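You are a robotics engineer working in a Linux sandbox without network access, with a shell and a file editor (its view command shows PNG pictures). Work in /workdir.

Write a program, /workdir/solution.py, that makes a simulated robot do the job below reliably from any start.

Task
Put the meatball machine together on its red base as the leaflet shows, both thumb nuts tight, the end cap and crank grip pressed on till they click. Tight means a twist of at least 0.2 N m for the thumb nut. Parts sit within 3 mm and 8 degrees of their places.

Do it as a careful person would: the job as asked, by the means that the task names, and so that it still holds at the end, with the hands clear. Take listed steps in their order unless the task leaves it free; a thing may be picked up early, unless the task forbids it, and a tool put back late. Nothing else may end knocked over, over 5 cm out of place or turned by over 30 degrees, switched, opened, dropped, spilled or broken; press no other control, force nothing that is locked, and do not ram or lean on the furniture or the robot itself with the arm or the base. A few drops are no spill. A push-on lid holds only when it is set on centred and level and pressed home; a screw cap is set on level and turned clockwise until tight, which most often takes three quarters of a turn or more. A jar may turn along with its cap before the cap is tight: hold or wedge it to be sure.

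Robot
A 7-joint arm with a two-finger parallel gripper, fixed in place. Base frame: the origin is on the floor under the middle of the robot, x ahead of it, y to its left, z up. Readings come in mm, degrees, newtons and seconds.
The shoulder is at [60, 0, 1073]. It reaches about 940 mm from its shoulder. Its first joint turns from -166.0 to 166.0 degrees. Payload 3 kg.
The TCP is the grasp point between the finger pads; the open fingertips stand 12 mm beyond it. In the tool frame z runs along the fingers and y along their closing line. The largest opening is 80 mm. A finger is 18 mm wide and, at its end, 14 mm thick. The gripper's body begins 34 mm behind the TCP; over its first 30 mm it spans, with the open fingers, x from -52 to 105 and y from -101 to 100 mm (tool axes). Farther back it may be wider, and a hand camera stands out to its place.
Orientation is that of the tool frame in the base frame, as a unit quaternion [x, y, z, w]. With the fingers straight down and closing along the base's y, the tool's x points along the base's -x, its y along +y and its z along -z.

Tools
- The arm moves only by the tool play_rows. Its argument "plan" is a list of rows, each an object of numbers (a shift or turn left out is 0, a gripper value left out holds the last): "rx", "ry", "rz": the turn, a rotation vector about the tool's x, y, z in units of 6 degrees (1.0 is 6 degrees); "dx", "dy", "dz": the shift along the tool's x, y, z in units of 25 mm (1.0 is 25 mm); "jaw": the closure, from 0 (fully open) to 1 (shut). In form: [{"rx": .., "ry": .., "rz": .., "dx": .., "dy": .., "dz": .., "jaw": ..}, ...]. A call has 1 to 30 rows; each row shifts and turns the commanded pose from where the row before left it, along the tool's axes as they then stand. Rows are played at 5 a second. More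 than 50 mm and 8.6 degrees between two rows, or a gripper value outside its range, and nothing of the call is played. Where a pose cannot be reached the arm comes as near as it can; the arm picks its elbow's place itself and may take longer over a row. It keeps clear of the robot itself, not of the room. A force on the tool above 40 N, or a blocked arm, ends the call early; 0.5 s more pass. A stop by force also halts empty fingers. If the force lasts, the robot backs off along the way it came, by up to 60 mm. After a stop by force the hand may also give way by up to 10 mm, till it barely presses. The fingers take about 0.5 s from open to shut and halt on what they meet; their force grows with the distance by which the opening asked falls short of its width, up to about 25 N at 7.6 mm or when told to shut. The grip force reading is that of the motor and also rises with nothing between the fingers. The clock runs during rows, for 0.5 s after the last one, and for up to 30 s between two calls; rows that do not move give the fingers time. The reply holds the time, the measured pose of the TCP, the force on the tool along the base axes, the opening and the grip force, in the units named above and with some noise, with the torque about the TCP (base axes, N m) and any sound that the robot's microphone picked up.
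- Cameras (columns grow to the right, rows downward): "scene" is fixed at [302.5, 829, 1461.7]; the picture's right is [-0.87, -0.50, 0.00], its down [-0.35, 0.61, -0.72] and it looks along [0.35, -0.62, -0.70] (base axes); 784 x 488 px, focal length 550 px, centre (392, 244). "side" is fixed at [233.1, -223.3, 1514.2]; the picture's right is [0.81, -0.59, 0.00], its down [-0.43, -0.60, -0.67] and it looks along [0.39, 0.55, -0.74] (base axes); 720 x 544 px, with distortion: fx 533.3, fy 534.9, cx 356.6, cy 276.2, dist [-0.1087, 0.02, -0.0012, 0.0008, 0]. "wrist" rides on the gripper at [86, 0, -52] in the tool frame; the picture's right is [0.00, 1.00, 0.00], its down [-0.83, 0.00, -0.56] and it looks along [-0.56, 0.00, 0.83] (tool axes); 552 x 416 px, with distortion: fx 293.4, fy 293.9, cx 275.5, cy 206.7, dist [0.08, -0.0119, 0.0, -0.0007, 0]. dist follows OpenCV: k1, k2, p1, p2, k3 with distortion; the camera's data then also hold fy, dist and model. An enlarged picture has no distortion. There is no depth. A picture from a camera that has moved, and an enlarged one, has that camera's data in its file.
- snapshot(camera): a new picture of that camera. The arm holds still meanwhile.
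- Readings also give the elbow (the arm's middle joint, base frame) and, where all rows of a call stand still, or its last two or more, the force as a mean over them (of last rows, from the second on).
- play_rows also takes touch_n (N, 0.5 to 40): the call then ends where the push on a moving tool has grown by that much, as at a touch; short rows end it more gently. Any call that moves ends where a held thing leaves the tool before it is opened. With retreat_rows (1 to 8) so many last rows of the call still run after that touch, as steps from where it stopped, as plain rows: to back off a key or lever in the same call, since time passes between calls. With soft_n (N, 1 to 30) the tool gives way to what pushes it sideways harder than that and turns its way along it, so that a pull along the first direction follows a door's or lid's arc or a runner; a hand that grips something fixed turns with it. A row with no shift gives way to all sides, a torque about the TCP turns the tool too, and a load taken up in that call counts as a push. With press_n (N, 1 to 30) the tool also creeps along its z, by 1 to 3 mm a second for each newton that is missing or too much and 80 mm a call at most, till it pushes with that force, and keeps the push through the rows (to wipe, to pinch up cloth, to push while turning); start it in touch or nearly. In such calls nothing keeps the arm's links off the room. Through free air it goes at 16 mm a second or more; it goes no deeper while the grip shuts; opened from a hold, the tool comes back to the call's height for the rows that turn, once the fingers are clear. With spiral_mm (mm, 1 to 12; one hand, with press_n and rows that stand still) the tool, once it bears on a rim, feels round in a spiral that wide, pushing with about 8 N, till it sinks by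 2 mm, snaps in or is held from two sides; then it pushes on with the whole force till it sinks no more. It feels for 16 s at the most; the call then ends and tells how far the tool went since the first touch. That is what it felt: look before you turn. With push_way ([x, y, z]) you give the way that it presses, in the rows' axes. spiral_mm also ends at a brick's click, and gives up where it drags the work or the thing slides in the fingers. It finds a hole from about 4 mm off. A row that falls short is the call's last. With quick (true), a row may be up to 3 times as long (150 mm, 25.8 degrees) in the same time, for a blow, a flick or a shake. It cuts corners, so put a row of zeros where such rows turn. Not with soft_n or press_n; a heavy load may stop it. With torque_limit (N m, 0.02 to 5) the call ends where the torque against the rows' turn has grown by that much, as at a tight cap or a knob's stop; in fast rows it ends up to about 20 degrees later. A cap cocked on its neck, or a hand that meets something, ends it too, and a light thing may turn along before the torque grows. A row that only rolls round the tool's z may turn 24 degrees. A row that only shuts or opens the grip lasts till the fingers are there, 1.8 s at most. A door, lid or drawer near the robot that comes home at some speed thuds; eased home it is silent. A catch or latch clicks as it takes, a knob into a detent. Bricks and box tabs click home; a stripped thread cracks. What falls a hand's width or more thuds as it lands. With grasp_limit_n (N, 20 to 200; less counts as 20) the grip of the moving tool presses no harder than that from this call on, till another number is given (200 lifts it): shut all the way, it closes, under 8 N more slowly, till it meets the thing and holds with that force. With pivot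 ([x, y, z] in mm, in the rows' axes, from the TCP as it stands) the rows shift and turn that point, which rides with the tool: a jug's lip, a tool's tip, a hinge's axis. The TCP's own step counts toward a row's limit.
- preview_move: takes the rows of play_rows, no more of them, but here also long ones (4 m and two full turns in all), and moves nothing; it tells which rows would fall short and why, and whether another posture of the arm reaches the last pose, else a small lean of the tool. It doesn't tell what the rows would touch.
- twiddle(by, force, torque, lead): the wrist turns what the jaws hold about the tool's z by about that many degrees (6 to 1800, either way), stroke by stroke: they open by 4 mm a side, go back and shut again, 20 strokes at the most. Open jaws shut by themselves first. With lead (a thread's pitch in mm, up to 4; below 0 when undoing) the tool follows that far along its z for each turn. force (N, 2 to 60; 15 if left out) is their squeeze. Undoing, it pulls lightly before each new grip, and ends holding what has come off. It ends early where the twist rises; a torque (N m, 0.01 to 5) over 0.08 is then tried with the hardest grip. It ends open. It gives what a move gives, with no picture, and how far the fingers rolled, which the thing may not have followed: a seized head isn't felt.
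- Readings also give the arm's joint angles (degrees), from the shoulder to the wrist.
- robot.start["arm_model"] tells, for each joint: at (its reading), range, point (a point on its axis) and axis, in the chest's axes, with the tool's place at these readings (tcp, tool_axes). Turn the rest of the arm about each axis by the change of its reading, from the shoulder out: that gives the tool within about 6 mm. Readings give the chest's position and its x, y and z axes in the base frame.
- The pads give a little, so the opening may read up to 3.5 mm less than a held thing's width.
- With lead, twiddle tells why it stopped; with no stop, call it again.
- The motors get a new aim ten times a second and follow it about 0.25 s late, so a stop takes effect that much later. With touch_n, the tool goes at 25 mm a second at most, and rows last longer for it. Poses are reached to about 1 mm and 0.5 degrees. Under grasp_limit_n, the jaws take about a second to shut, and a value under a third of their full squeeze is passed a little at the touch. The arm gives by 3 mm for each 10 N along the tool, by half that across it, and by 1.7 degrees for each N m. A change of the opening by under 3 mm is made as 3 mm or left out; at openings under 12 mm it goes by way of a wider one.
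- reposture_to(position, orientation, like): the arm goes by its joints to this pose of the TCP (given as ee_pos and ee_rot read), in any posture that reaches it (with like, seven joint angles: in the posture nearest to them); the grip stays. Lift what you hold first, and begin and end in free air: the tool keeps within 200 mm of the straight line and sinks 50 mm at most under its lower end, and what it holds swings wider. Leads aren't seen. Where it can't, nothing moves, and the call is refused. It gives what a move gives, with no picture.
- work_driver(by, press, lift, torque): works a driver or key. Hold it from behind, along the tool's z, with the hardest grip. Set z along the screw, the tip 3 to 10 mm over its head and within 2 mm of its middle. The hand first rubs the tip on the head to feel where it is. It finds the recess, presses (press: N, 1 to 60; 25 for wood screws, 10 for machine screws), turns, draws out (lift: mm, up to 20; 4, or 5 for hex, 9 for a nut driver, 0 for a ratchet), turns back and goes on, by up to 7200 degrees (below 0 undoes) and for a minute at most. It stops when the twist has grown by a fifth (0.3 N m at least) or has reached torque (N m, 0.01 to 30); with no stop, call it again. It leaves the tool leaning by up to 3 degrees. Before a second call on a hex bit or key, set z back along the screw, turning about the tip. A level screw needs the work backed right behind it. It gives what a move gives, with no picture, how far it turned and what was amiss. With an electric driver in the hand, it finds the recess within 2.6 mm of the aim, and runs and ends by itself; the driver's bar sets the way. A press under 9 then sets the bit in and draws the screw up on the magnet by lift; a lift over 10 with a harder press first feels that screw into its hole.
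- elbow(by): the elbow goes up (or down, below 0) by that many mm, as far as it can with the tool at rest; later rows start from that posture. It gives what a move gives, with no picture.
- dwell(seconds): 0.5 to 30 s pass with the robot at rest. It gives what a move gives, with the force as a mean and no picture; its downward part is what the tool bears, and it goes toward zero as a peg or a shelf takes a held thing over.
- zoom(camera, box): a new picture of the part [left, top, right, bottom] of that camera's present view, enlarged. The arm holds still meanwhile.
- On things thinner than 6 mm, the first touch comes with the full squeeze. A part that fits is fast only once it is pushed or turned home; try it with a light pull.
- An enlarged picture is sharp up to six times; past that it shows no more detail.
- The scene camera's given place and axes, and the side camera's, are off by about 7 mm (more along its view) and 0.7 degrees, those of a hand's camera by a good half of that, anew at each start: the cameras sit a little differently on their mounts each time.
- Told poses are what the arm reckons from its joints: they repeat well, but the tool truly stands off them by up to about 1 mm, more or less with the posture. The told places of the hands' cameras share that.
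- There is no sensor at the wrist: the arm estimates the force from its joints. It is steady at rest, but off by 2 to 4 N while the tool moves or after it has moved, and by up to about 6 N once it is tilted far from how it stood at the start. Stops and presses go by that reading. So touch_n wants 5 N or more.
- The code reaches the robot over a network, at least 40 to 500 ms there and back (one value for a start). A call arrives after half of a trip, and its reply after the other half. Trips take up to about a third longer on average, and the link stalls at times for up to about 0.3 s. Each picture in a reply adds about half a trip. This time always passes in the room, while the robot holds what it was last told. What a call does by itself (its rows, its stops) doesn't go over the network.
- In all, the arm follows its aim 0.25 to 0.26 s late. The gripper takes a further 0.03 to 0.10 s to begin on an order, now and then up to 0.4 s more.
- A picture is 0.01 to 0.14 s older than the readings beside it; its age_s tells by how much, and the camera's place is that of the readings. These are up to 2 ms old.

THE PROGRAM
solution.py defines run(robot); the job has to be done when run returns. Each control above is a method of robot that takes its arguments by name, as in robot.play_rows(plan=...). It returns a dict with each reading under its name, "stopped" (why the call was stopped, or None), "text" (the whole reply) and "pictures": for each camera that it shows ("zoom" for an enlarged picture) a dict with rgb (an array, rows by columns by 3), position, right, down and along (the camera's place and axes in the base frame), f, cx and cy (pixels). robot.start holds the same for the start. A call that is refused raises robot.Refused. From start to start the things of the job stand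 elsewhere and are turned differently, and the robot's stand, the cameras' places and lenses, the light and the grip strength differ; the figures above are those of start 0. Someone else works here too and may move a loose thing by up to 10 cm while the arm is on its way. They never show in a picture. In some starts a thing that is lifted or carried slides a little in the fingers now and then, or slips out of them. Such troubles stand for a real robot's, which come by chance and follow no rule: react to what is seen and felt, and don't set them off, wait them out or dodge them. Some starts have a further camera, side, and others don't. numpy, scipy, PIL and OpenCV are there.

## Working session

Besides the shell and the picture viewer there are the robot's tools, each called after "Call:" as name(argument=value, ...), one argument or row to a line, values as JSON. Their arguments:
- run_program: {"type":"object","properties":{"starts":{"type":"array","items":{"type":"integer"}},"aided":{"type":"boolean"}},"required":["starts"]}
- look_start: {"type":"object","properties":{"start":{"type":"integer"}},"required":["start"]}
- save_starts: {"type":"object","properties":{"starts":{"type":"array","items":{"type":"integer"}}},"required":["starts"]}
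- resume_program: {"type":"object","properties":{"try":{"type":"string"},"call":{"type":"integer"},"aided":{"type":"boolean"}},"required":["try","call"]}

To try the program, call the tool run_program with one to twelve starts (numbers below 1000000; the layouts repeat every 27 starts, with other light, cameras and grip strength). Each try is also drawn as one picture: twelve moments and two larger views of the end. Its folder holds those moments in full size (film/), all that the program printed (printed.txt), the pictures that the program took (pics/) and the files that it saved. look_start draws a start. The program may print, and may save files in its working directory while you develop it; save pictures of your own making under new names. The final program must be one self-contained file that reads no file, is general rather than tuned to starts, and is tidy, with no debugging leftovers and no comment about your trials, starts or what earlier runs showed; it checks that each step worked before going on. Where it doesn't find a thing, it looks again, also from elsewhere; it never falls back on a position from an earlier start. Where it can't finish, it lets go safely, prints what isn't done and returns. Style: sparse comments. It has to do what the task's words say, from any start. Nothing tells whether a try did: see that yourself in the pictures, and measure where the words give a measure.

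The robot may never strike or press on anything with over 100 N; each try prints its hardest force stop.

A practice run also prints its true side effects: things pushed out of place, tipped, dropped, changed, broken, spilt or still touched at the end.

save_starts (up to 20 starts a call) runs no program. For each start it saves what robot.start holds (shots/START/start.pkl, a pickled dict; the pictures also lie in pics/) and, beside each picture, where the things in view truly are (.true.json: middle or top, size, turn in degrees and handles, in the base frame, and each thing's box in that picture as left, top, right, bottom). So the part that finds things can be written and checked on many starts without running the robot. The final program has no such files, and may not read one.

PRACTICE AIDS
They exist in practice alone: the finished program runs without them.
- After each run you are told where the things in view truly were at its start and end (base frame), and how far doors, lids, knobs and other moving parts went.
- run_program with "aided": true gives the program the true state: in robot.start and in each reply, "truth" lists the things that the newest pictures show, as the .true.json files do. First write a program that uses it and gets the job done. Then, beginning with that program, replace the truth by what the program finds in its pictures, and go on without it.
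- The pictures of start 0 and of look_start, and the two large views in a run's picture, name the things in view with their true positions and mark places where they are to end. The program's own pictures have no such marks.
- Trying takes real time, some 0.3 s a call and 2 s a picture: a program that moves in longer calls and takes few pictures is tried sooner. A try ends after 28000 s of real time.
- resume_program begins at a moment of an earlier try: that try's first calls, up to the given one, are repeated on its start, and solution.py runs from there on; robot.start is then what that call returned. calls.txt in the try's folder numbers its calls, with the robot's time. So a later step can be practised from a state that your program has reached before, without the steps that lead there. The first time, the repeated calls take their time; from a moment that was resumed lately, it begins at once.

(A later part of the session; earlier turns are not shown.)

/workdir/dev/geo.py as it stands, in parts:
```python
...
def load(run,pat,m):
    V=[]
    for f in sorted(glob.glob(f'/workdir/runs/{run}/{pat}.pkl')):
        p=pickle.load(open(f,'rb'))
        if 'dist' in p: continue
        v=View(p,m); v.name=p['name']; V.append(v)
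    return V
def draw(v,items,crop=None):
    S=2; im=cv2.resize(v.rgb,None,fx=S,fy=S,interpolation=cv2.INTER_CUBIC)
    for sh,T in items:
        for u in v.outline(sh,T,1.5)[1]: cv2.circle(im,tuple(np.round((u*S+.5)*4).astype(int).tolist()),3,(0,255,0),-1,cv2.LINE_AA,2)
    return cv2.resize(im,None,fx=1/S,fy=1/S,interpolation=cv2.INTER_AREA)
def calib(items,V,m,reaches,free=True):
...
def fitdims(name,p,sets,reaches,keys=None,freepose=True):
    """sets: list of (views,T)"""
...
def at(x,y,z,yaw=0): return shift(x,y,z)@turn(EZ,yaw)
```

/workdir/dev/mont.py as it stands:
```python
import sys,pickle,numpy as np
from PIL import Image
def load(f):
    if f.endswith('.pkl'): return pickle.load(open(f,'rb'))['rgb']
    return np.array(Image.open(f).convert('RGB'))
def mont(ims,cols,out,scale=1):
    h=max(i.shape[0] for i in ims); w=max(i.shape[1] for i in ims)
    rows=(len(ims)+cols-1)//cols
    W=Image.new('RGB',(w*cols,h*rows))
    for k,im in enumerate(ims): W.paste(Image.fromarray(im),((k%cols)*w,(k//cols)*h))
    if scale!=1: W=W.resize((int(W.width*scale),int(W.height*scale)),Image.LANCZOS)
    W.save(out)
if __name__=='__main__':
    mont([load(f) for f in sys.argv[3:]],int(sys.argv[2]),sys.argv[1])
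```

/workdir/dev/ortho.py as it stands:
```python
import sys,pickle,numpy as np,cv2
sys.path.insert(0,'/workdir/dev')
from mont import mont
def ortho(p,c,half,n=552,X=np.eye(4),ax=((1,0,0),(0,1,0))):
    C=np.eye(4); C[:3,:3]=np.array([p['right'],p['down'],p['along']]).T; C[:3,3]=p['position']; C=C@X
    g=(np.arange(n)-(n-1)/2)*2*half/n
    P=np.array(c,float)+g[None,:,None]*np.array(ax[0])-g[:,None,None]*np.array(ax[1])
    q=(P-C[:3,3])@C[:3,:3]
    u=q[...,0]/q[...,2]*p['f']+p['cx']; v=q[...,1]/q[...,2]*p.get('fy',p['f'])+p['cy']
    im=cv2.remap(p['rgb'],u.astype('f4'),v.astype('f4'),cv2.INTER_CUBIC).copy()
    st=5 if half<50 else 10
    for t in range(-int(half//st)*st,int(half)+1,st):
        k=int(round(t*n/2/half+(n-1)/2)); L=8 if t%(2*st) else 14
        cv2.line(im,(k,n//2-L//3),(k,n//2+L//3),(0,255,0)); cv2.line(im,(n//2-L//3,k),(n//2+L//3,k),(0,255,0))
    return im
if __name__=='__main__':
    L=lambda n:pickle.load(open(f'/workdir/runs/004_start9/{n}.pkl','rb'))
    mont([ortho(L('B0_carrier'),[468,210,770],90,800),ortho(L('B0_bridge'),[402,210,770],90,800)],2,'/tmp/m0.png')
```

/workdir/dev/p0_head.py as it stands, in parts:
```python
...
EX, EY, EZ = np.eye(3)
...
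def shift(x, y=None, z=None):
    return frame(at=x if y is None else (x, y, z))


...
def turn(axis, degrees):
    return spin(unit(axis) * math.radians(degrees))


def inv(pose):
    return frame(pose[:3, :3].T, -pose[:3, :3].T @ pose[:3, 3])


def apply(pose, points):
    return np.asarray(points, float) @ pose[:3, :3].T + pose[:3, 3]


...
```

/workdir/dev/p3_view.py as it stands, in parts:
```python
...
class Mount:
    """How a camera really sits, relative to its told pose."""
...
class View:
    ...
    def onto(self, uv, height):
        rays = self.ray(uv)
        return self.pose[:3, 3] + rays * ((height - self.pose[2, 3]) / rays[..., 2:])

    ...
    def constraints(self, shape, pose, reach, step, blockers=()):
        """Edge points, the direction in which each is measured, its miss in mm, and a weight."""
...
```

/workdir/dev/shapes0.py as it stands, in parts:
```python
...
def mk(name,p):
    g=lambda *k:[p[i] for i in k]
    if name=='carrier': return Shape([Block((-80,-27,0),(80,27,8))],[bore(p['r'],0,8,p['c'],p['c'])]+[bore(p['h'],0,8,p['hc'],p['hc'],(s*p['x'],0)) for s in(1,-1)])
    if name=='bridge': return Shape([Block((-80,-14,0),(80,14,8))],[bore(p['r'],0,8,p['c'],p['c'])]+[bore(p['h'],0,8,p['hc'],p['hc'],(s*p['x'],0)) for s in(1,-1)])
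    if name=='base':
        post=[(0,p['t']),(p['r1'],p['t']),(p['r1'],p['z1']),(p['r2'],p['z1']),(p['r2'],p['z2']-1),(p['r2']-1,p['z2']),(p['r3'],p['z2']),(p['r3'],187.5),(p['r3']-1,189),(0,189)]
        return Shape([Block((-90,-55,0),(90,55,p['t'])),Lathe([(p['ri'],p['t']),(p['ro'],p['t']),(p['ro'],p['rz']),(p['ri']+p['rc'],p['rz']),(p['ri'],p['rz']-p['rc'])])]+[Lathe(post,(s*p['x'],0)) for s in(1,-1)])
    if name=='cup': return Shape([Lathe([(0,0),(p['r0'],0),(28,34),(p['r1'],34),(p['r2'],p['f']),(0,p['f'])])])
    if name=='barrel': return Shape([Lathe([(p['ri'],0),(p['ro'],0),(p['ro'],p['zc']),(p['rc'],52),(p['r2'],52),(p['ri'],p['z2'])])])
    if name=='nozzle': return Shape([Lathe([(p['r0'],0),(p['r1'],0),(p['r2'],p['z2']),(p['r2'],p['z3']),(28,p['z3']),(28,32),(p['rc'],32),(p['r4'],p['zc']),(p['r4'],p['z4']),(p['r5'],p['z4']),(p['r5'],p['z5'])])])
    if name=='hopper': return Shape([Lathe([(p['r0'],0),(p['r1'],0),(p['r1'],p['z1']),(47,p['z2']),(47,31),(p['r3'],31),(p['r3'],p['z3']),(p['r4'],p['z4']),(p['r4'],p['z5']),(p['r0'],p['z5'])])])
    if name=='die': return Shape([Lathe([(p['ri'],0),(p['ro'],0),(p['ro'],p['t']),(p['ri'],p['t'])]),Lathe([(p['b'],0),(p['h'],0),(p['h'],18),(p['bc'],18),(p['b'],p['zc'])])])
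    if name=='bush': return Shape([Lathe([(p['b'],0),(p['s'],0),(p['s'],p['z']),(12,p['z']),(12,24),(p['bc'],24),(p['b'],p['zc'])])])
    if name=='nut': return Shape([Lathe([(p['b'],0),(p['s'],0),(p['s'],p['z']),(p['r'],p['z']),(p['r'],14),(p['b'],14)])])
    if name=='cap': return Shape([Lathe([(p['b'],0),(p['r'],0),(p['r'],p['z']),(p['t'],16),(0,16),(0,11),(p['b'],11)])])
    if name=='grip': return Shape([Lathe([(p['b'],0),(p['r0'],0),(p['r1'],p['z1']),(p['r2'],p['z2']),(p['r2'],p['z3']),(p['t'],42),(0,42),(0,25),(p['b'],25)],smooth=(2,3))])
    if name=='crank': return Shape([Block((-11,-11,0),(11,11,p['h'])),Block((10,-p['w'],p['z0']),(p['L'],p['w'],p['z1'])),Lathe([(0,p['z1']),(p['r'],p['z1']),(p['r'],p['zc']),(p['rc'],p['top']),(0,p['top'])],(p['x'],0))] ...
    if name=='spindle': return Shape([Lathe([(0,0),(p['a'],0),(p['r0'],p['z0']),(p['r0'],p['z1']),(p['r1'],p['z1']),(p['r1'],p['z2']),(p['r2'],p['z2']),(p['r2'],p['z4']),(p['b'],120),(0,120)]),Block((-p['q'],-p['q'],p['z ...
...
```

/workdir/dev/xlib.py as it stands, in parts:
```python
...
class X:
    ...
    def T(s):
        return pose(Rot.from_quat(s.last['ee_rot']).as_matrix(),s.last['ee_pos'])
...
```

Call:
run_program(
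  starts=[0,5],
  aided=true,
)

```text
start 0: the program ran to its end; ended at 61 s after 49 calls; force stops 0; side effects: none; picture: runs/005_start0/film.png
truly, at the start (base frame, mm): catch cup middle [552.0, 344.0, 767.0], turned 41.0 degrees; carrier plate middle [618.0, 210.0, 766.0], turned -90.0 degrees; nozzle middle [624.0, 474.0, 766.0], turned 174.0 degrees; die plate middle [576.0, 558.0, 762.0], turned -82.0 degrees; barrel middle [548.0, 479.0, 776.0], turned -151.0 degrees; feed spindle middle [782.0, 532.0, 765.0], turned -119.0 degrees; hopper middle [816.0, 477.0, 765.0], turned 170.0 degrees; bridge bar middle [552.0, 210.0, 766.0], turned -90.0 degrees; bearing bush middle [604.0, 69.0, 762.0], turned -144.0 degrees; crank middle [701.0, 76.0, 767.0], turned 149.0 degrees; thumb nut middle [830.0, 105.0, 757.0], turned -118.0 degrees; thumb nut middle [633.0, -65.0, 757.0], turned 70.0 degrees; end cap middle [517.0, -38.0, 749.0], turned 95.0 degrees; crank grip middle [821.0, -16.0, 761.0], turned 63.0 degrees
truly, at the end (base frame, mm): catch cup middle [552.0, 344.0, 767.0], turned 41.0 degrees; carrier plate middle [618.0, 210.0, 766.0], turned -90.0 degrees; nozzle middle [624.0, 474.0, 766.0], turned 174.0 degrees; die plate middle [576.0, 558.0, 762.0], turned -82.0 degrees; barrel middle [548.0, 479.0, 776.0], turned -151.0 degrees; feed spindle middle [782.0, 532.0, 765.0], turned -119.0 degrees; hopper middle [816.0, 477.0, 765.0], turned 170.0 degrees; bridge bar middle [552.0, 210.0, 766.0], turned -90.0 degrees; bearing bush middle [604.0, 69.0, 762.0], turned -144.0 degrees; crank middle [701.0, 76.0, 767.0], turned 149.0 degrees; thumb nut middle [830.0, 105.0, 757.0], turned -118.0 degrees; thumb nut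 middle [633.0, -65.0, 757.0], turned 70.0 degrees; end cap middle [517.0, -38.0, 749.0], turned 95.0 degrees; crank grip middle [821.0, -16.0, 761.0], turned 63.0 degrees; blue work board middle [690.0, 210.0, 760.0], turned -90.0 degrees; machine base middle [725.0, 210.0, 844.0], turned -90.0 degrees
rep [ 35.  23.   4.  92.  36.  67. -10.] [33.5, 22.9, 6.1, 91.9, 35.1, 66.5, -10.0] [0.51 0.28 0.28] t 2.3 real 2.4 None
rep [  35.   23.    4.   92.   36.   67. -190.] [31.3, 22.8, 8.9, 92.3, 33.9, 65.8, -189.3] [-0.19 -0.02 -0.12] t 10.3 real 5.2 None
rep [  35.   23.    4.   92.   36.   67. -100.] [34.9, 22.8, 4.4, 92.0, 35.7, 66.7, -100.1] [ 0.31 -0.32 -0.12] t 16.2 real 2.9 None
rep [35. 23.  4. 92. 36. 67. 80.] [37.3, 22.7, 1.6, 92.0, 36.7, 67.1, 79.4] [-0.29  0.28  0.08] t 24.2 real 5.0 None
rep [ 10.   5.  -0. 124.  -0.  52.  10.] [17.3, 4.7, -7.0, 123.8, 0.7, 51.3, 9.7] [-0.4 -0.7  0. ] t 29.6 real 2.7 None
[599.8  99.8 999.8]
[599.8  99.8 999.8]
[599.8  99.8 999.8]
zero [599.8  99.8 999.8]
zero [599.8  99.8 999.8]
zero [599.8  99.8 999.8]
dy 0.2 [0. 0. 0.] [-0.7, 1.6, 0.1] 37.5
dy 0.2 [0. 0. 0.] [-0.7, 1.5, 0.1] 38.5
dy 0.5 [ 0.3  1.4 -0.1] [-1.0, 0.7, 0.5] 39.6
dy 0.5 [0.  0.  0.1] [-1.0, 0.7, 0.5] 40.6
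dy -0.5 [0. 0. 0.] [-1.0, 0.8, 0.5] 41.6
dy -0.5 [0. 0. 0.] [-1.0, 0.8, 0.5] 42.6
dy 1 [ 0.  -0.1  0. ] [-1.0, 0.7, 0.5] 43.6
dy -1 [0.  0.1 0. ] [-1.0, 0.7, 0.6] 44.6
dy 3 [-0.2  2.2  0.1] [-0.3, 0.5, 0.0] 45.7
dy -3 [ 0.  -2.9 -0.1] [-0.8, 1.5, -0.3] 46.7
go [640. 150. 900.] err [-0.2 -0.2 -0.2] [ 0.09  0.13 -0.04] F [-1.4, 0.9, 0.3] w 80.0 stop None t 48.1 real 1.4 [] [17.2, 21.5, -2.8, 116.4, 1.4, 42.2, -6.5]
go [640. 150. 900.] err [ 0.4  0.3 -0.1] [0.   0.   0.08] F [-1.7, 1.5, -0.3] w 80.0 stop None t 49.1 real 0.9 [] [17.2, 21.6, -2.8, 116.4, 1.5, 42.1, -6.4]
go [640. 150. 900.] err [-0.4  0.   0.4] [0.   0.   0.08] F [-0.7, 1.3, 0.2] w 80.0 stop None t 50.1 real 1.0 [] [17.2, 21.4, -2.8, 116.5, 1.5, 42.1, -6.4]
go [560. 120. 950.] err [ 0.4 -0.6 -0.2] [0.02 0.11 0.15] F [-0.4, 0.3, 0.6] w 80.0 stop None t 52.1 real 2.0 [] [21.3, 4.2, -7.8, 133.0, 1.0, 42.9, 32.8]
go [560. 120. 950.] err [-0.2  0.3 -0.2] [0.02 0.11 0.04] F [-0.2, -0.3, 0.4] w 80.0 stop None t 53.1 real 1.2 [] [21.3, 4.1, -7.8, 133.1, 0.9, 43.0, 32.9]
go [560. 120. 950.] err [-0.2  0.3 -0.1] [0.02 0.11 0.04] F [-0.3, -0.3, 0.4] w 80.0 stop None t 54.2 real 1.1 [] [21.3, 4.1, -7.8, 133.1, 0.9, 43.0, 32.9]
0.5 40.0 0.0 55.4
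0.6 32.0 0.1 56.4
0.62 32.0 0.0 57.4
0.9 8.1 0.0 58.6
1 0.0 20.1 59.8
0 79.6 0.0 61.2

start 5: the program ran to its end; ended at 73 s after 39 calls; force stops 0; side effects: none; picture: runs/005_start5/film.png
truly, at the start (base frame, mm): catch cup middle [358.0, 389.0, 762.0], turned 106.0 degrees; carrier plate middle [468.0, 260.0, 766.0], turned -90.0 degrees; nozzle middle [430.0, 490.0, 768.0], turned -90.0 degrees; die plate middle [650.0, 438.0, 759.0], turned 82.0 degrees; barrel middle [354.0, 509.0, 766.0], turned -37.0 degrees; feed spindle middle [563.0, 420.0, 765.0], turned 143.0 degrees; hopper middle [538.0, 586.0, 765.0], turned -174.0 degrees; bridge bar middle [402.0, 260.0, 766.0], turned -90.0 degrees; bearing bush middle [691.0, 82.0, 762.0], turned -157.0 degrees; crank middle [390.0, 109.0, 767.0], turned 141.0 degrees; thumb nut middle [552.0, 78.0, 757.0], turned 101.0 degrees; thumb nut middle [638.0, 17.0, 757.0], turned 123.0 degrees; end cap middle [430.0, -40.0, 758.0], turned -90.0 degrees; crank grip middle [564.0, 16.0, 761.0], turned 66.0 degrees; machine base middle [575.0, 260.0, 844.0], turned -90.0 degrees; blue work board middle [540.0, 260.0, 760.0], turned -90.0 degrees
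truly, at the end (base frame, mm): catch cup middle [358.0, 389.0, 762.0], turned 106.0 degrees; carrier plate middle [468.0, 260.0, 766.0], turned -90.0 degrees; nozzle middle [430.0, 490.0, 768.0], turned -90.0 degrees; die plate middle [650.0, 438.0, 759.0], turned 82.0 degrees; barrel middle [354.0, 509.0, 766.0], turned -37.0 degrees; feed spindle middle [563.0, 420.0, 765.0], turned 143.0 degrees; hopper middle [538.0, 586.0, 765.0], turned -174.0 degrees; bridge bar middle [402.0, 260.0, 766.0], turned -90.0 degrees; bearing bush middle [691.0, 82.0, 762.0], turned -157.0 degrees; crank middle [390.0, 109.0, 767.0], turned 141.0 degrees; thumb nut middle [552.0, 78.0, 757.0], turned 101.0 degrees; thumb nut middle [638.0, 17.0, 757.0], turned 123.0 degrees; end cap middle [430.0, -40.0, 758.0], turned -90.0 degrees; crank grip middle [564.0, 16.0, 761.0], turned 66.0 degrees; machine base middle [575.0, 260.0, 844.0], turned -90.0 degrees; blue work board middle [540.0, 260.0, 760.0], turned -90.0 degrees
rep [ 42.  16.   1. 103.   7.  69.  39.] [38.2, 15.5, 4.6, 103.4, 5.8, 68.5, 40.3] [-0.23  0.   -0.16] t 2.1 real 2.1 None
rep [ 25.   7.   1. 124.  13.  45. -73.] [22.4, 7.1, 3.3, 124.1, 12.3, 45.0, -72.6] [0.1  0.1  0.12] t 7.7 real 3.7 None
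no posture
no posture
rep [ 40.  -9.  -1. 156.   9.  13. -15.] [36.5, -9.0, 2.2, 156.0, 10.5, 13.4, -16.1] [-0.1  -0.    0.07] t 11.9 real 2.4 None
rep [ 56.  10.   1. 111.   9.  65.  52.] [53.9, 9.7, 2.7, 111.4, 8.8, 64.9, 52.5] [-0.63  0.6  -0.56] t 16.4 real 2.6 None
rep [ 41.  -5.  -0. 139.  12.  40. -58.] [42.2, -4.8, -1.9, 139.2, 12.0, 39.7, -58.6] [ 0.5  -0.   -0.18] t 21.9 real 3.5 None
rep [  40.   41.    1.   68.    6.   78. -140.] [39.0, 41.5, 3.4, 68.0, 4.3, 78.2, -139.6] [0.2  0.5  0.42] t 26.8 real 3.1 None
rep [  56.   52.   10.   51.  -13.   87. -205.] [56.3, 51.5, 10.5, 50.9, -12.8, 87.2, -205.0] [-0.4   0.3   0.02] t 31.2 real 2.5 None
rep [ 53. -16.   2. 163. -12.  14.  22.] [53.6, -16.4, 2.1, 162.7, -13.0, 14.3, 22.9] [-0.   -0.6   0.27] t 39.4 real 6.5 None
rep [  2. -11.  -0. 137.   0.  64.   2.] [3.0, -10.9, -1.0, 136.5, 0.2, 64.5, 1.7] [-0.13 -0.5  -0.16] t 43.8 real 2.8 None
rep [ -19.    4.    0.  127.   12.   53. -116.] [-10.4, 4.0, -8.0, 127.2, 12.8, 52.9, -116.4] [-0.1  -0.5  -0.58] t 49.5 real 3.9 None
rep [   1.   31.    0.   87.    0.   73. -179.] [-1.1, 30.6, 3.2, 86.4, -1.4, 73.0, -177.6] [0.1  0.5  0.32] t 53.8 real 2.6 None
rep [ 58.   7. -37. 125.  -6.  53. 115.] [51.9, 6.5, -30.8, 124.8, -7.7, 53.5, 115.9] [ 0.2  -0.1   0.12] t 63.6 real 7.5 None
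rep [-19. -19.  -4. 161.  32.  34. -93.] [-17.1, -18.9, -5.2, 160.8, 30.8, 33.8, -92.0] [-0.   -0.2   0.17] t 71.4 real 5.7 None
```

```bash
cd /workdir; cat > /tmp/h1.py <<'E'
import sys; sys.path.insert(0,'/workdir/dev')
from ortho import *
L=lambda n:pickle.load(open(f'/workdir/runs/005_start0/{n}.pkl','rb'))
def o(n,c,half,ax,N=600):
    p=L(n); T=p['T']; R=T[:3,:3]
    im=ortho(p,T[:3,3]+R@np.array(c,float),half,N,ax=(R@np.array(ax[0]),R@np.array(ax[1])))
    return im
X=((1,0,0),(0,0,-1)); Y=((0,1,0),(0,0,-1))
mont([o('h0',(0,0,-70),120,X),o('h2',(0,0,-70),120,Y),o('hh0',(0,0,-150),200,X),o('f0',(0,0,-10),40,X),o('f2',(0,0,-10),60,Y),o('hh3',(0,0,-150),200,Y)],3,'/tmp/m0.png')
E
python3 /tmp/h1.py
```

```text
(no output)
```

View /tmp/m0.png

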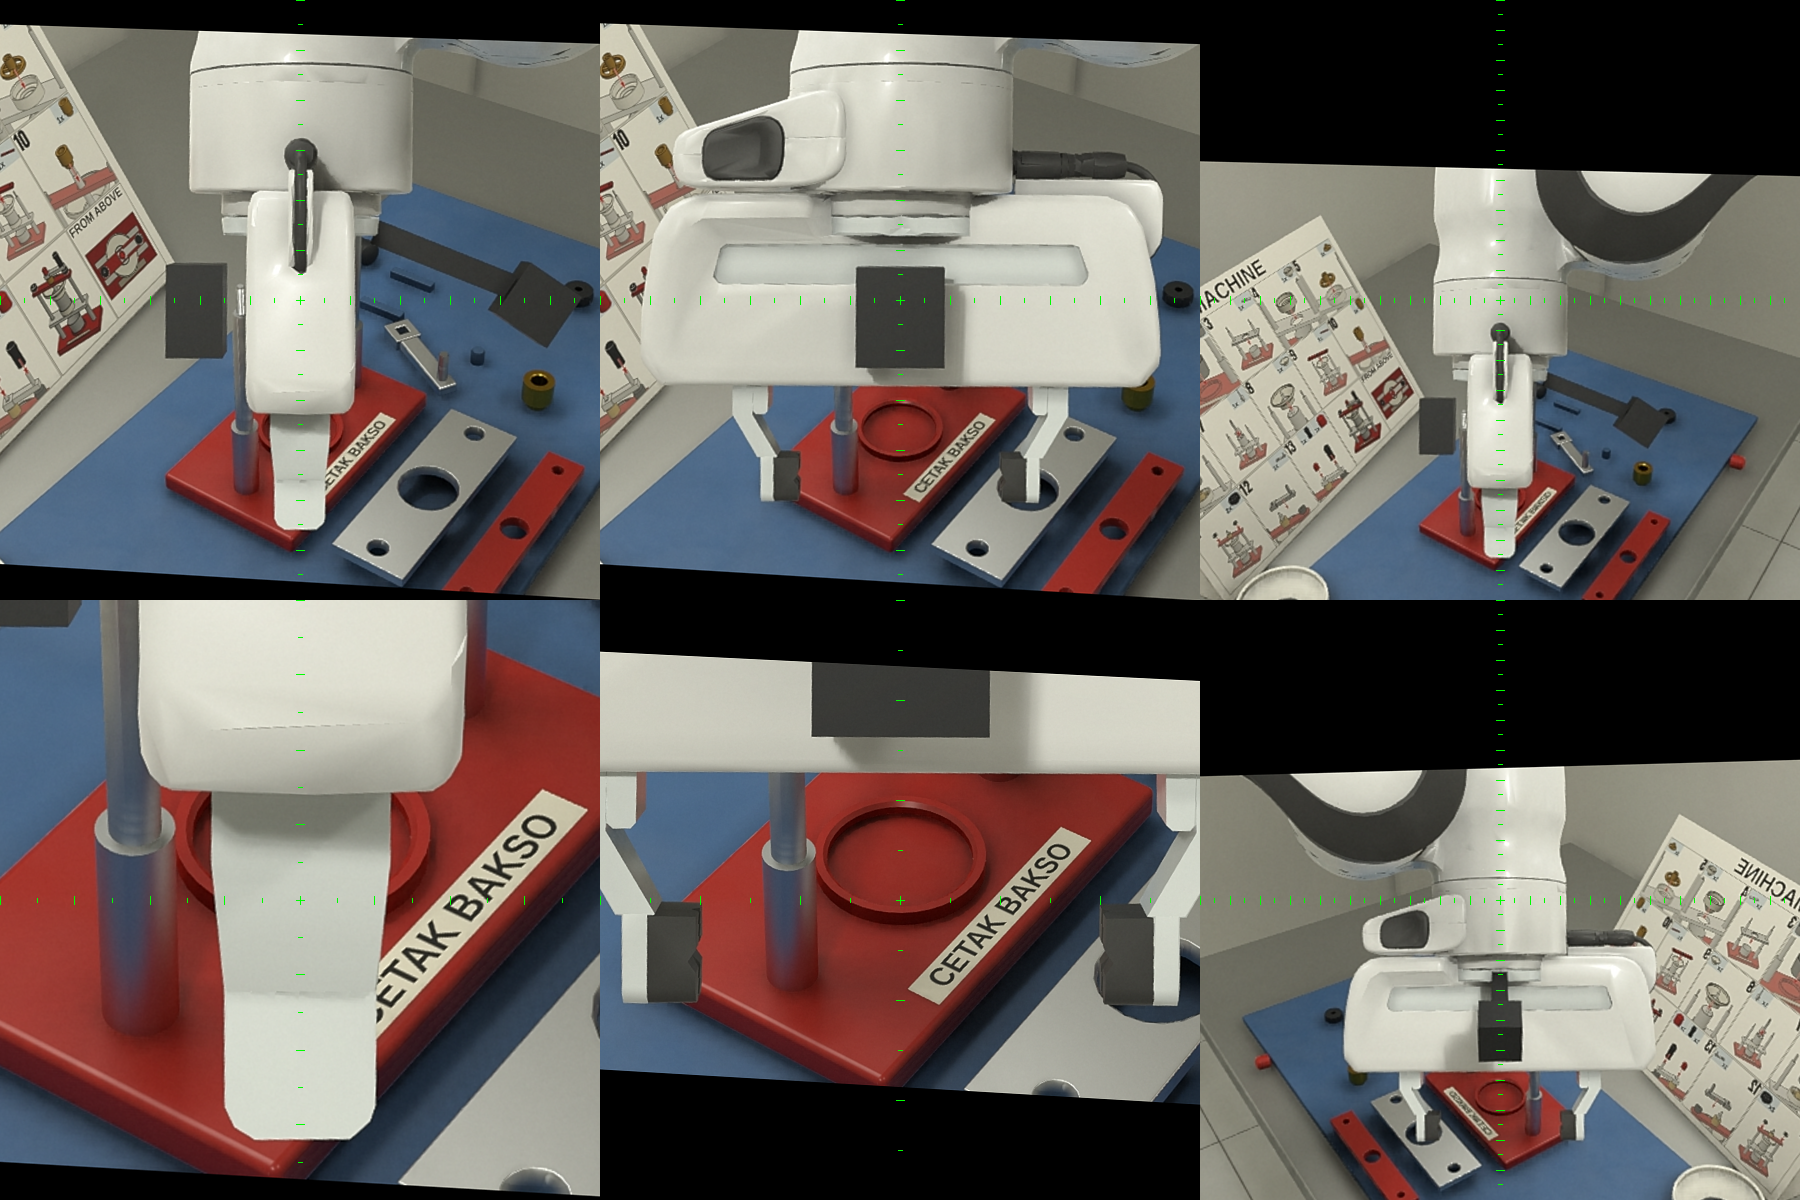

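```bash
cd /workdir
cat > /tmp/g4.py <<'E'
exec(open('/workdir/dev/geo.py').read())
P=pickle.load(open('/tmp/P2.pkl','rb'))
m=Mount(); V=load('005_start5','zzle?',m)
it=[(mk('nozzle',P['nozzle']),at(430,490,752))]
calib(it,V,m,[10,10,8,8,6,6,4,3,2,1.5,1,1,.7],free=False)
V=load('005_start5','ndle?',m)
def lie(c,yaw,tilt,h): return shift(c)@turn(EZ,yaw)@turn(EY,tilt)@shift(0,0,-h/2)
sh=mk('spindle',P['spindle'])
best=[]
for yaw in range(0,360,4):
  for roll in range(0,360,30):
    T=lie([563,420,765],yaw,101,120)@turn(EZ,roll)
    best.append((np.mean(np.concatenate([v.constraints(sh,T,1.5,3)[3] for v in V])),yaw,roll))
best.sort(); print(best[-4:]); _,yaw,roll=best[-1]
T=lie([563,420,765],yaw,101,120)@turn(EZ,roll)
m9=Mount(); m9.fix=pickle.load(open('/tmp/fix9.pkl','rb'))
S=[(V,T),(load('004_start9','L?_feed*',m9),at(540,440,750,0))]
fitdims('spindle',P['spindle'],S,[3,3,2,2,1.5,1],keys=[])
ks=[k for k in P['spindle'] if k not in('turns','ph')]
fitdims('spindle',P['spindle'],S,[2.5,2,2,1.5,1.2,1,1,.8,.7,.5,.5,.4],keys=ks)
ims=[draw(v,[(mk('spindle',P['spindle']),T)]) for v in V]
V2=load('005_start5','grip?',m)
best=[]
for yaw in range(0,360,4):
    T=lie([564,16,761],yaw,87,42); best.append((np.mean(np.concatenate([v.constraints(mk('grip',P['grip']),T,1.5,3)[3] for v in V2])),yaw))
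T=lie([564,16,761],max(best)[1],87,42)
fitdims('grip',P['grip'],[(V2,T)],[2,1.5,1],keys=[]);fitdims('grip',P['grip'],[(V2,T)],[1.5,1.2,1,1,.8,.7,.5,.5,.4])
from ortho import ortho
p=pickle.load(open('runs/003_start9/b0z.pkl','rb')); p2=pickle.load(open('runs/003_start9/c0z.pkl','rb'))
print(m9.fix)
ims+=[v.rgb for v in V2[:3]]
mont(ims,3,'/tmp/m0.png')
# holders
def px(n,uv,z):
    v=View(pickle.load(open(n,'rb')),m9); q=v.onto(np.array(uv,float),z); return apply(inv(at(575,210,750,-90)),q).round(1)
print('nozzle ring',px('runs/003_start9/b1z.pkl',[[213,54],[321,54],[268,4],[268,104]],768))
print('die stand',px('runs/003_start9/b1z.pkl',[[408,54],[470,54]],758))
print('spindle ring',px('runs/004_start9/L2_feed_spindle.pkl',[[206,118],[339,118]],780))
print('rails',px('runs/004_start9/R0_crank.pkl',[[298,297],[326,297],[490,297],[518,297]],758),px('runs/004_start9/R3_crank.pkl',[[364,139],[521,139]],758))
print('peg',px('runs/003_start9/c1z.pkl',[[353,203],[373,203]],764))
E
python3 /tmp/g4.py
```

```text
fix [ 1.84  1.99 -1.89] [ 0.03  0.64 -0.35] med 0.1433775760657184
[(np.float64(0.5152870496283901), 48, 120), (np.float64(0.5193199094212111), 52, 90), (np.float64(0.5301392043087682), 48, 60), (np.float64(0.5310845585795736), 48, 90)]
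spindle 
   at [524.85 374.95 776.04] z [ 0.64  0.75 -0.2 ] yaw 139.7
   at [540.91 440.11 752.15] z [-0.01 -0.    1.  ] yaw -0.7
spindle a=1.18?, r0=3.06, z0=4.09?, z1=10.01?, r1=5.98, z2=97.97?, r2=2.87, z4=118.59?, b=2.36?, q=3.84, z3=107.96?, R=19.59, s=14.40?, pitch=17.02, th=3.16
   at [524.62 374.65 775.97] z [ 0.64  0.75 -0.2 ] yaw 139.9
   at [540.62 439.7  752.84] z [-0.  0.  1.] yaw 0.3
grip 
   at [545.85  26.06 759.08] z [ 0.89 -0.46  0.05] yaw -28.1
grip b=5.39?, r0=9.87, r1=9.74, z1=26.04?, r2=10.47, z2=29.74?, z3=38.99, t=6.06?
   at [546.06  25.88 759.12] z [ 0.89 -0.45  0.04] yaw -28.1
[[ 1.    0.   -0.01  6.11]
 [-0.    1.    0.    1.06]
 [ 0.01 -0.    1.   -2.16]
 [ 0.    0.    0.    1.  ]]
nozzle ring [[-205.3 -149.1   18. ]
 [-254.2 -148.7   18. ]
 [-230.5 -171.1   18. ]
 [-229.8 -124.4   18. ]]
die stand [[-295.7 -144.8    8. ]
 [-324.8 -144.6    8. ]]
spindle ring [[-206.7  -46.5   30. ]
 [-255.   -46.3   30. ]]
rails [[223.2  16.3   8. ]
 [215.9  16.3   8. ]
 [172.9  16.3   8. ]
 [165.6  16.3   8. ]] [[216.4  15.2   8. ]
 [216.5  54.6   8. ]]
peg [[166.  -64.7  14. ]
 [155.2 -64.7  14. ]]
```

View /tmp/m0.png

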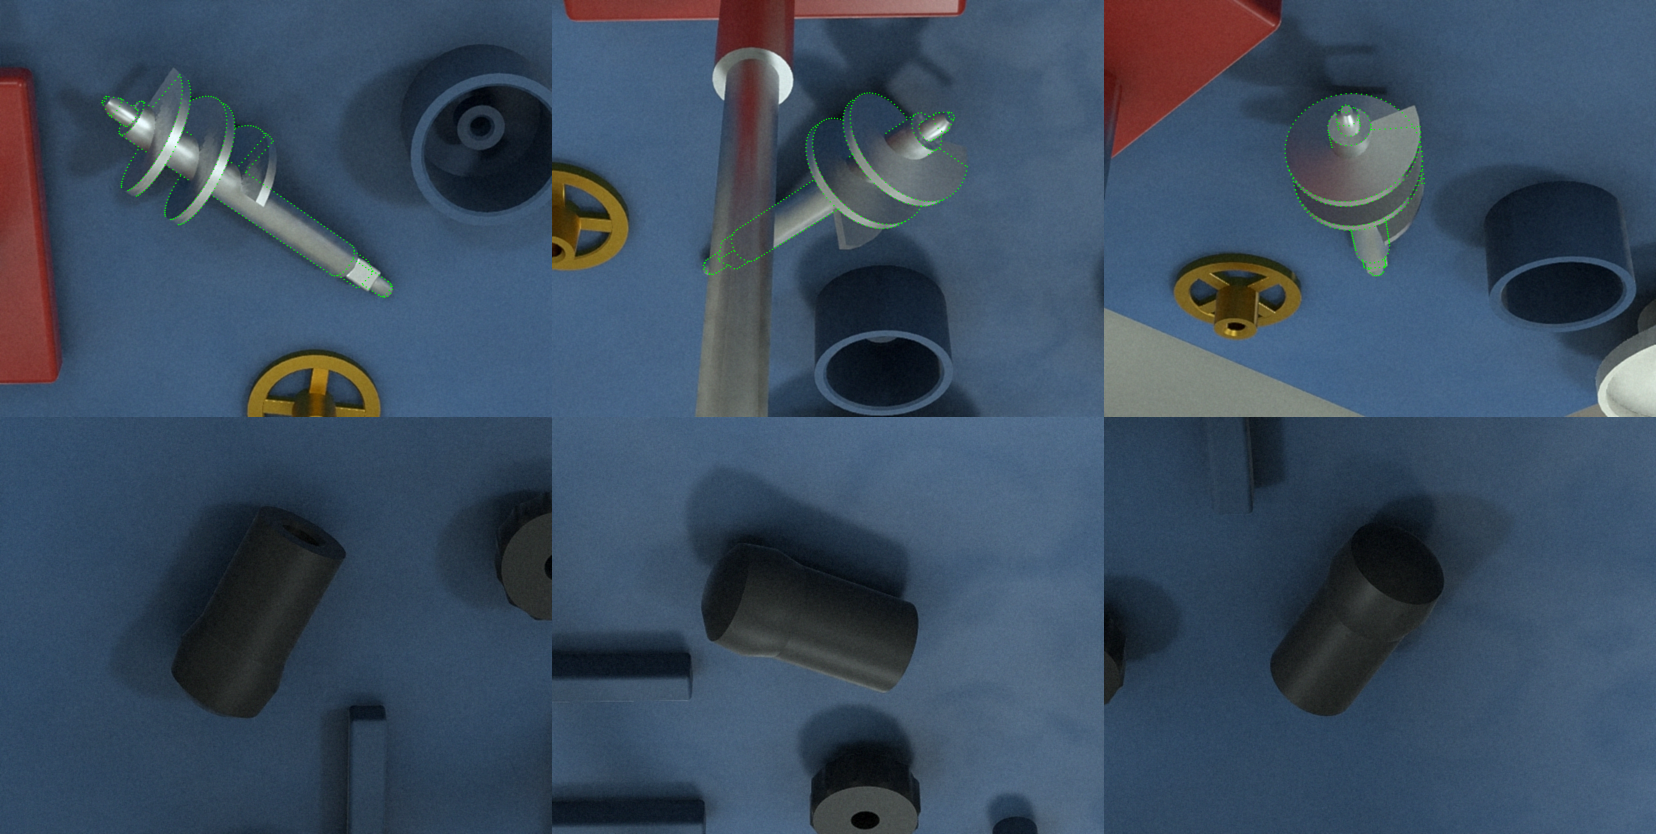

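```bash
cd /workdir; sed -i "s/(p\['r2'\],p\['z3'\]),(p\['t'\],42)/(p['r3'],p['z3']),(p['t'],42)/" dev/shapes0.py
cat > /tmp/g5.py <<'E'
exec(open('/workdir/dev/geo.py').read())
P=pickle.load(open('/tmp/P2.pkl','rb'))
m=Mount(); V=load('005_start5','zzle?',m)
it=[(mk('nozzle',P['nozzle']),at(430,490,752))]
calib(it,V,m,[10,10,8,8,6,6,4,3,2,1.5,1,1,.7],free=False)
V=load('005_start5','ndle?',m)
def lie(c,yaw,tilt,h): return shift(c)@turn(EZ,yaw)@turn(EY,tilt)@shift(0,0,-h/2)
p=P['spindle']; p.update(a=1.3,r0=3,z0=4,r2=3,q=4,z3=108,turns=2.25,ph=-90,s=12.5)
sh=mk('spindle',p)
best=[]
for yaw in (48,50):
  for roll in range(0,360,10):
    T=lie([563,420,765],yaw,101,120)@turn(EZ,roll)
    best.append((np.mean(np.concatenate([v.constraints(sh,T,1.5,3)[3] for v in V])),yaw,roll))
best.sort(); print(best[-4:]); _,yaw,roll=best[-1]
T=lie([563,420,765],yaw,101,120)@turn(EZ,roll)
m9=Mount(); m9.fix=pickle.load(open('/tmp/fix9.pkl','rb'))
V9=load('004_start9','L?_feed*',m9); T9=at(540,440,750,0)
S=[(V,T),(V9,T9)]
fitdims('spindle',p,S,[2,1.5,1],keys=[])
ks=[k for k in p if k not in('turns','ph')]
fitdims('spindle',p,S,[1.5,1.2,1,1,.8,.7,.5,.5,.4],keys=ks)
ims=[draw(v,[(mk('spindle',p),T)]) for v in V[:2]]+[draw(V9[3],[(mk('spindle',p),T9)])]
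V2=load('005_start5','grip?',m); g=P['grip']; g.update(r0=10,r1=10,z1=26,r2=11.5,z2=32,r3=11,z3=39,t=7,b=5)
T=lie([564,16,761],-27,87,42); V3=load('004_start9','R?_crank_grip',m9); T3=lie([568,50,761],170,87,42)
S=[(V2,T),(V3,T3)]
fitdims('grip',g,S,[2,1.5,1],keys=[]);fitdims('grip',g,S,[1.2,1,1,.8,.7,.5,.5,.4])
ims+=[draw(v,[(mk('grip',g),T)]) for v in V2[:2]]+[draw(V3[0],[(mk('grip',g),T3)])]
mont(ims,3,'/tmp/m0.png')
E
python3 /tmp/g5.py | tail -12
```

```text
spindle 
   at [525.21 375.32 775.97] z [ 0.64  0.75 -0.2 ] yaw 111.8
   at [540.54 439.88 750.6 ] z [-0. -0.  1.] yaw 0.4
spindle a=1.44?, r0=3.02, z0=4.29?, z1=9.16?, r1=5.99, z2=98.99?, r2=2.85, z4=118.93?, b=2.08, q=3.79, z3=109.04?, R=19.58, s=12.66, pitch=17.02, th=3.19
   at [525.15 375.29 775.81] z [ 0.64  0.75 -0.2 ] yaw 111.4
   at [540.58 439.74 750.29] z [-0.  0.  1.] yaw 0.4
grip 
   at [545.9   25.94 758.95] z [ 0.89 -0.46  0.05] yaw -27.0
   at [589.64  45.83 759.67] z [-0.98  0.18  0.03] yaw 170.1
grip b=5.42, r0=9.94, r1=9.84, z1=25.97?, r2=11.29, z2=32.01?, z3=39.08, t=6.12, r3=10.44
   at [546.05  25.88 759.03] z [ 0.89 -0.45  0.05] yaw -27.0
   at [589.66  45.85 759.77] z [-0.98  0.18  0.05] yaw 170.0
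```

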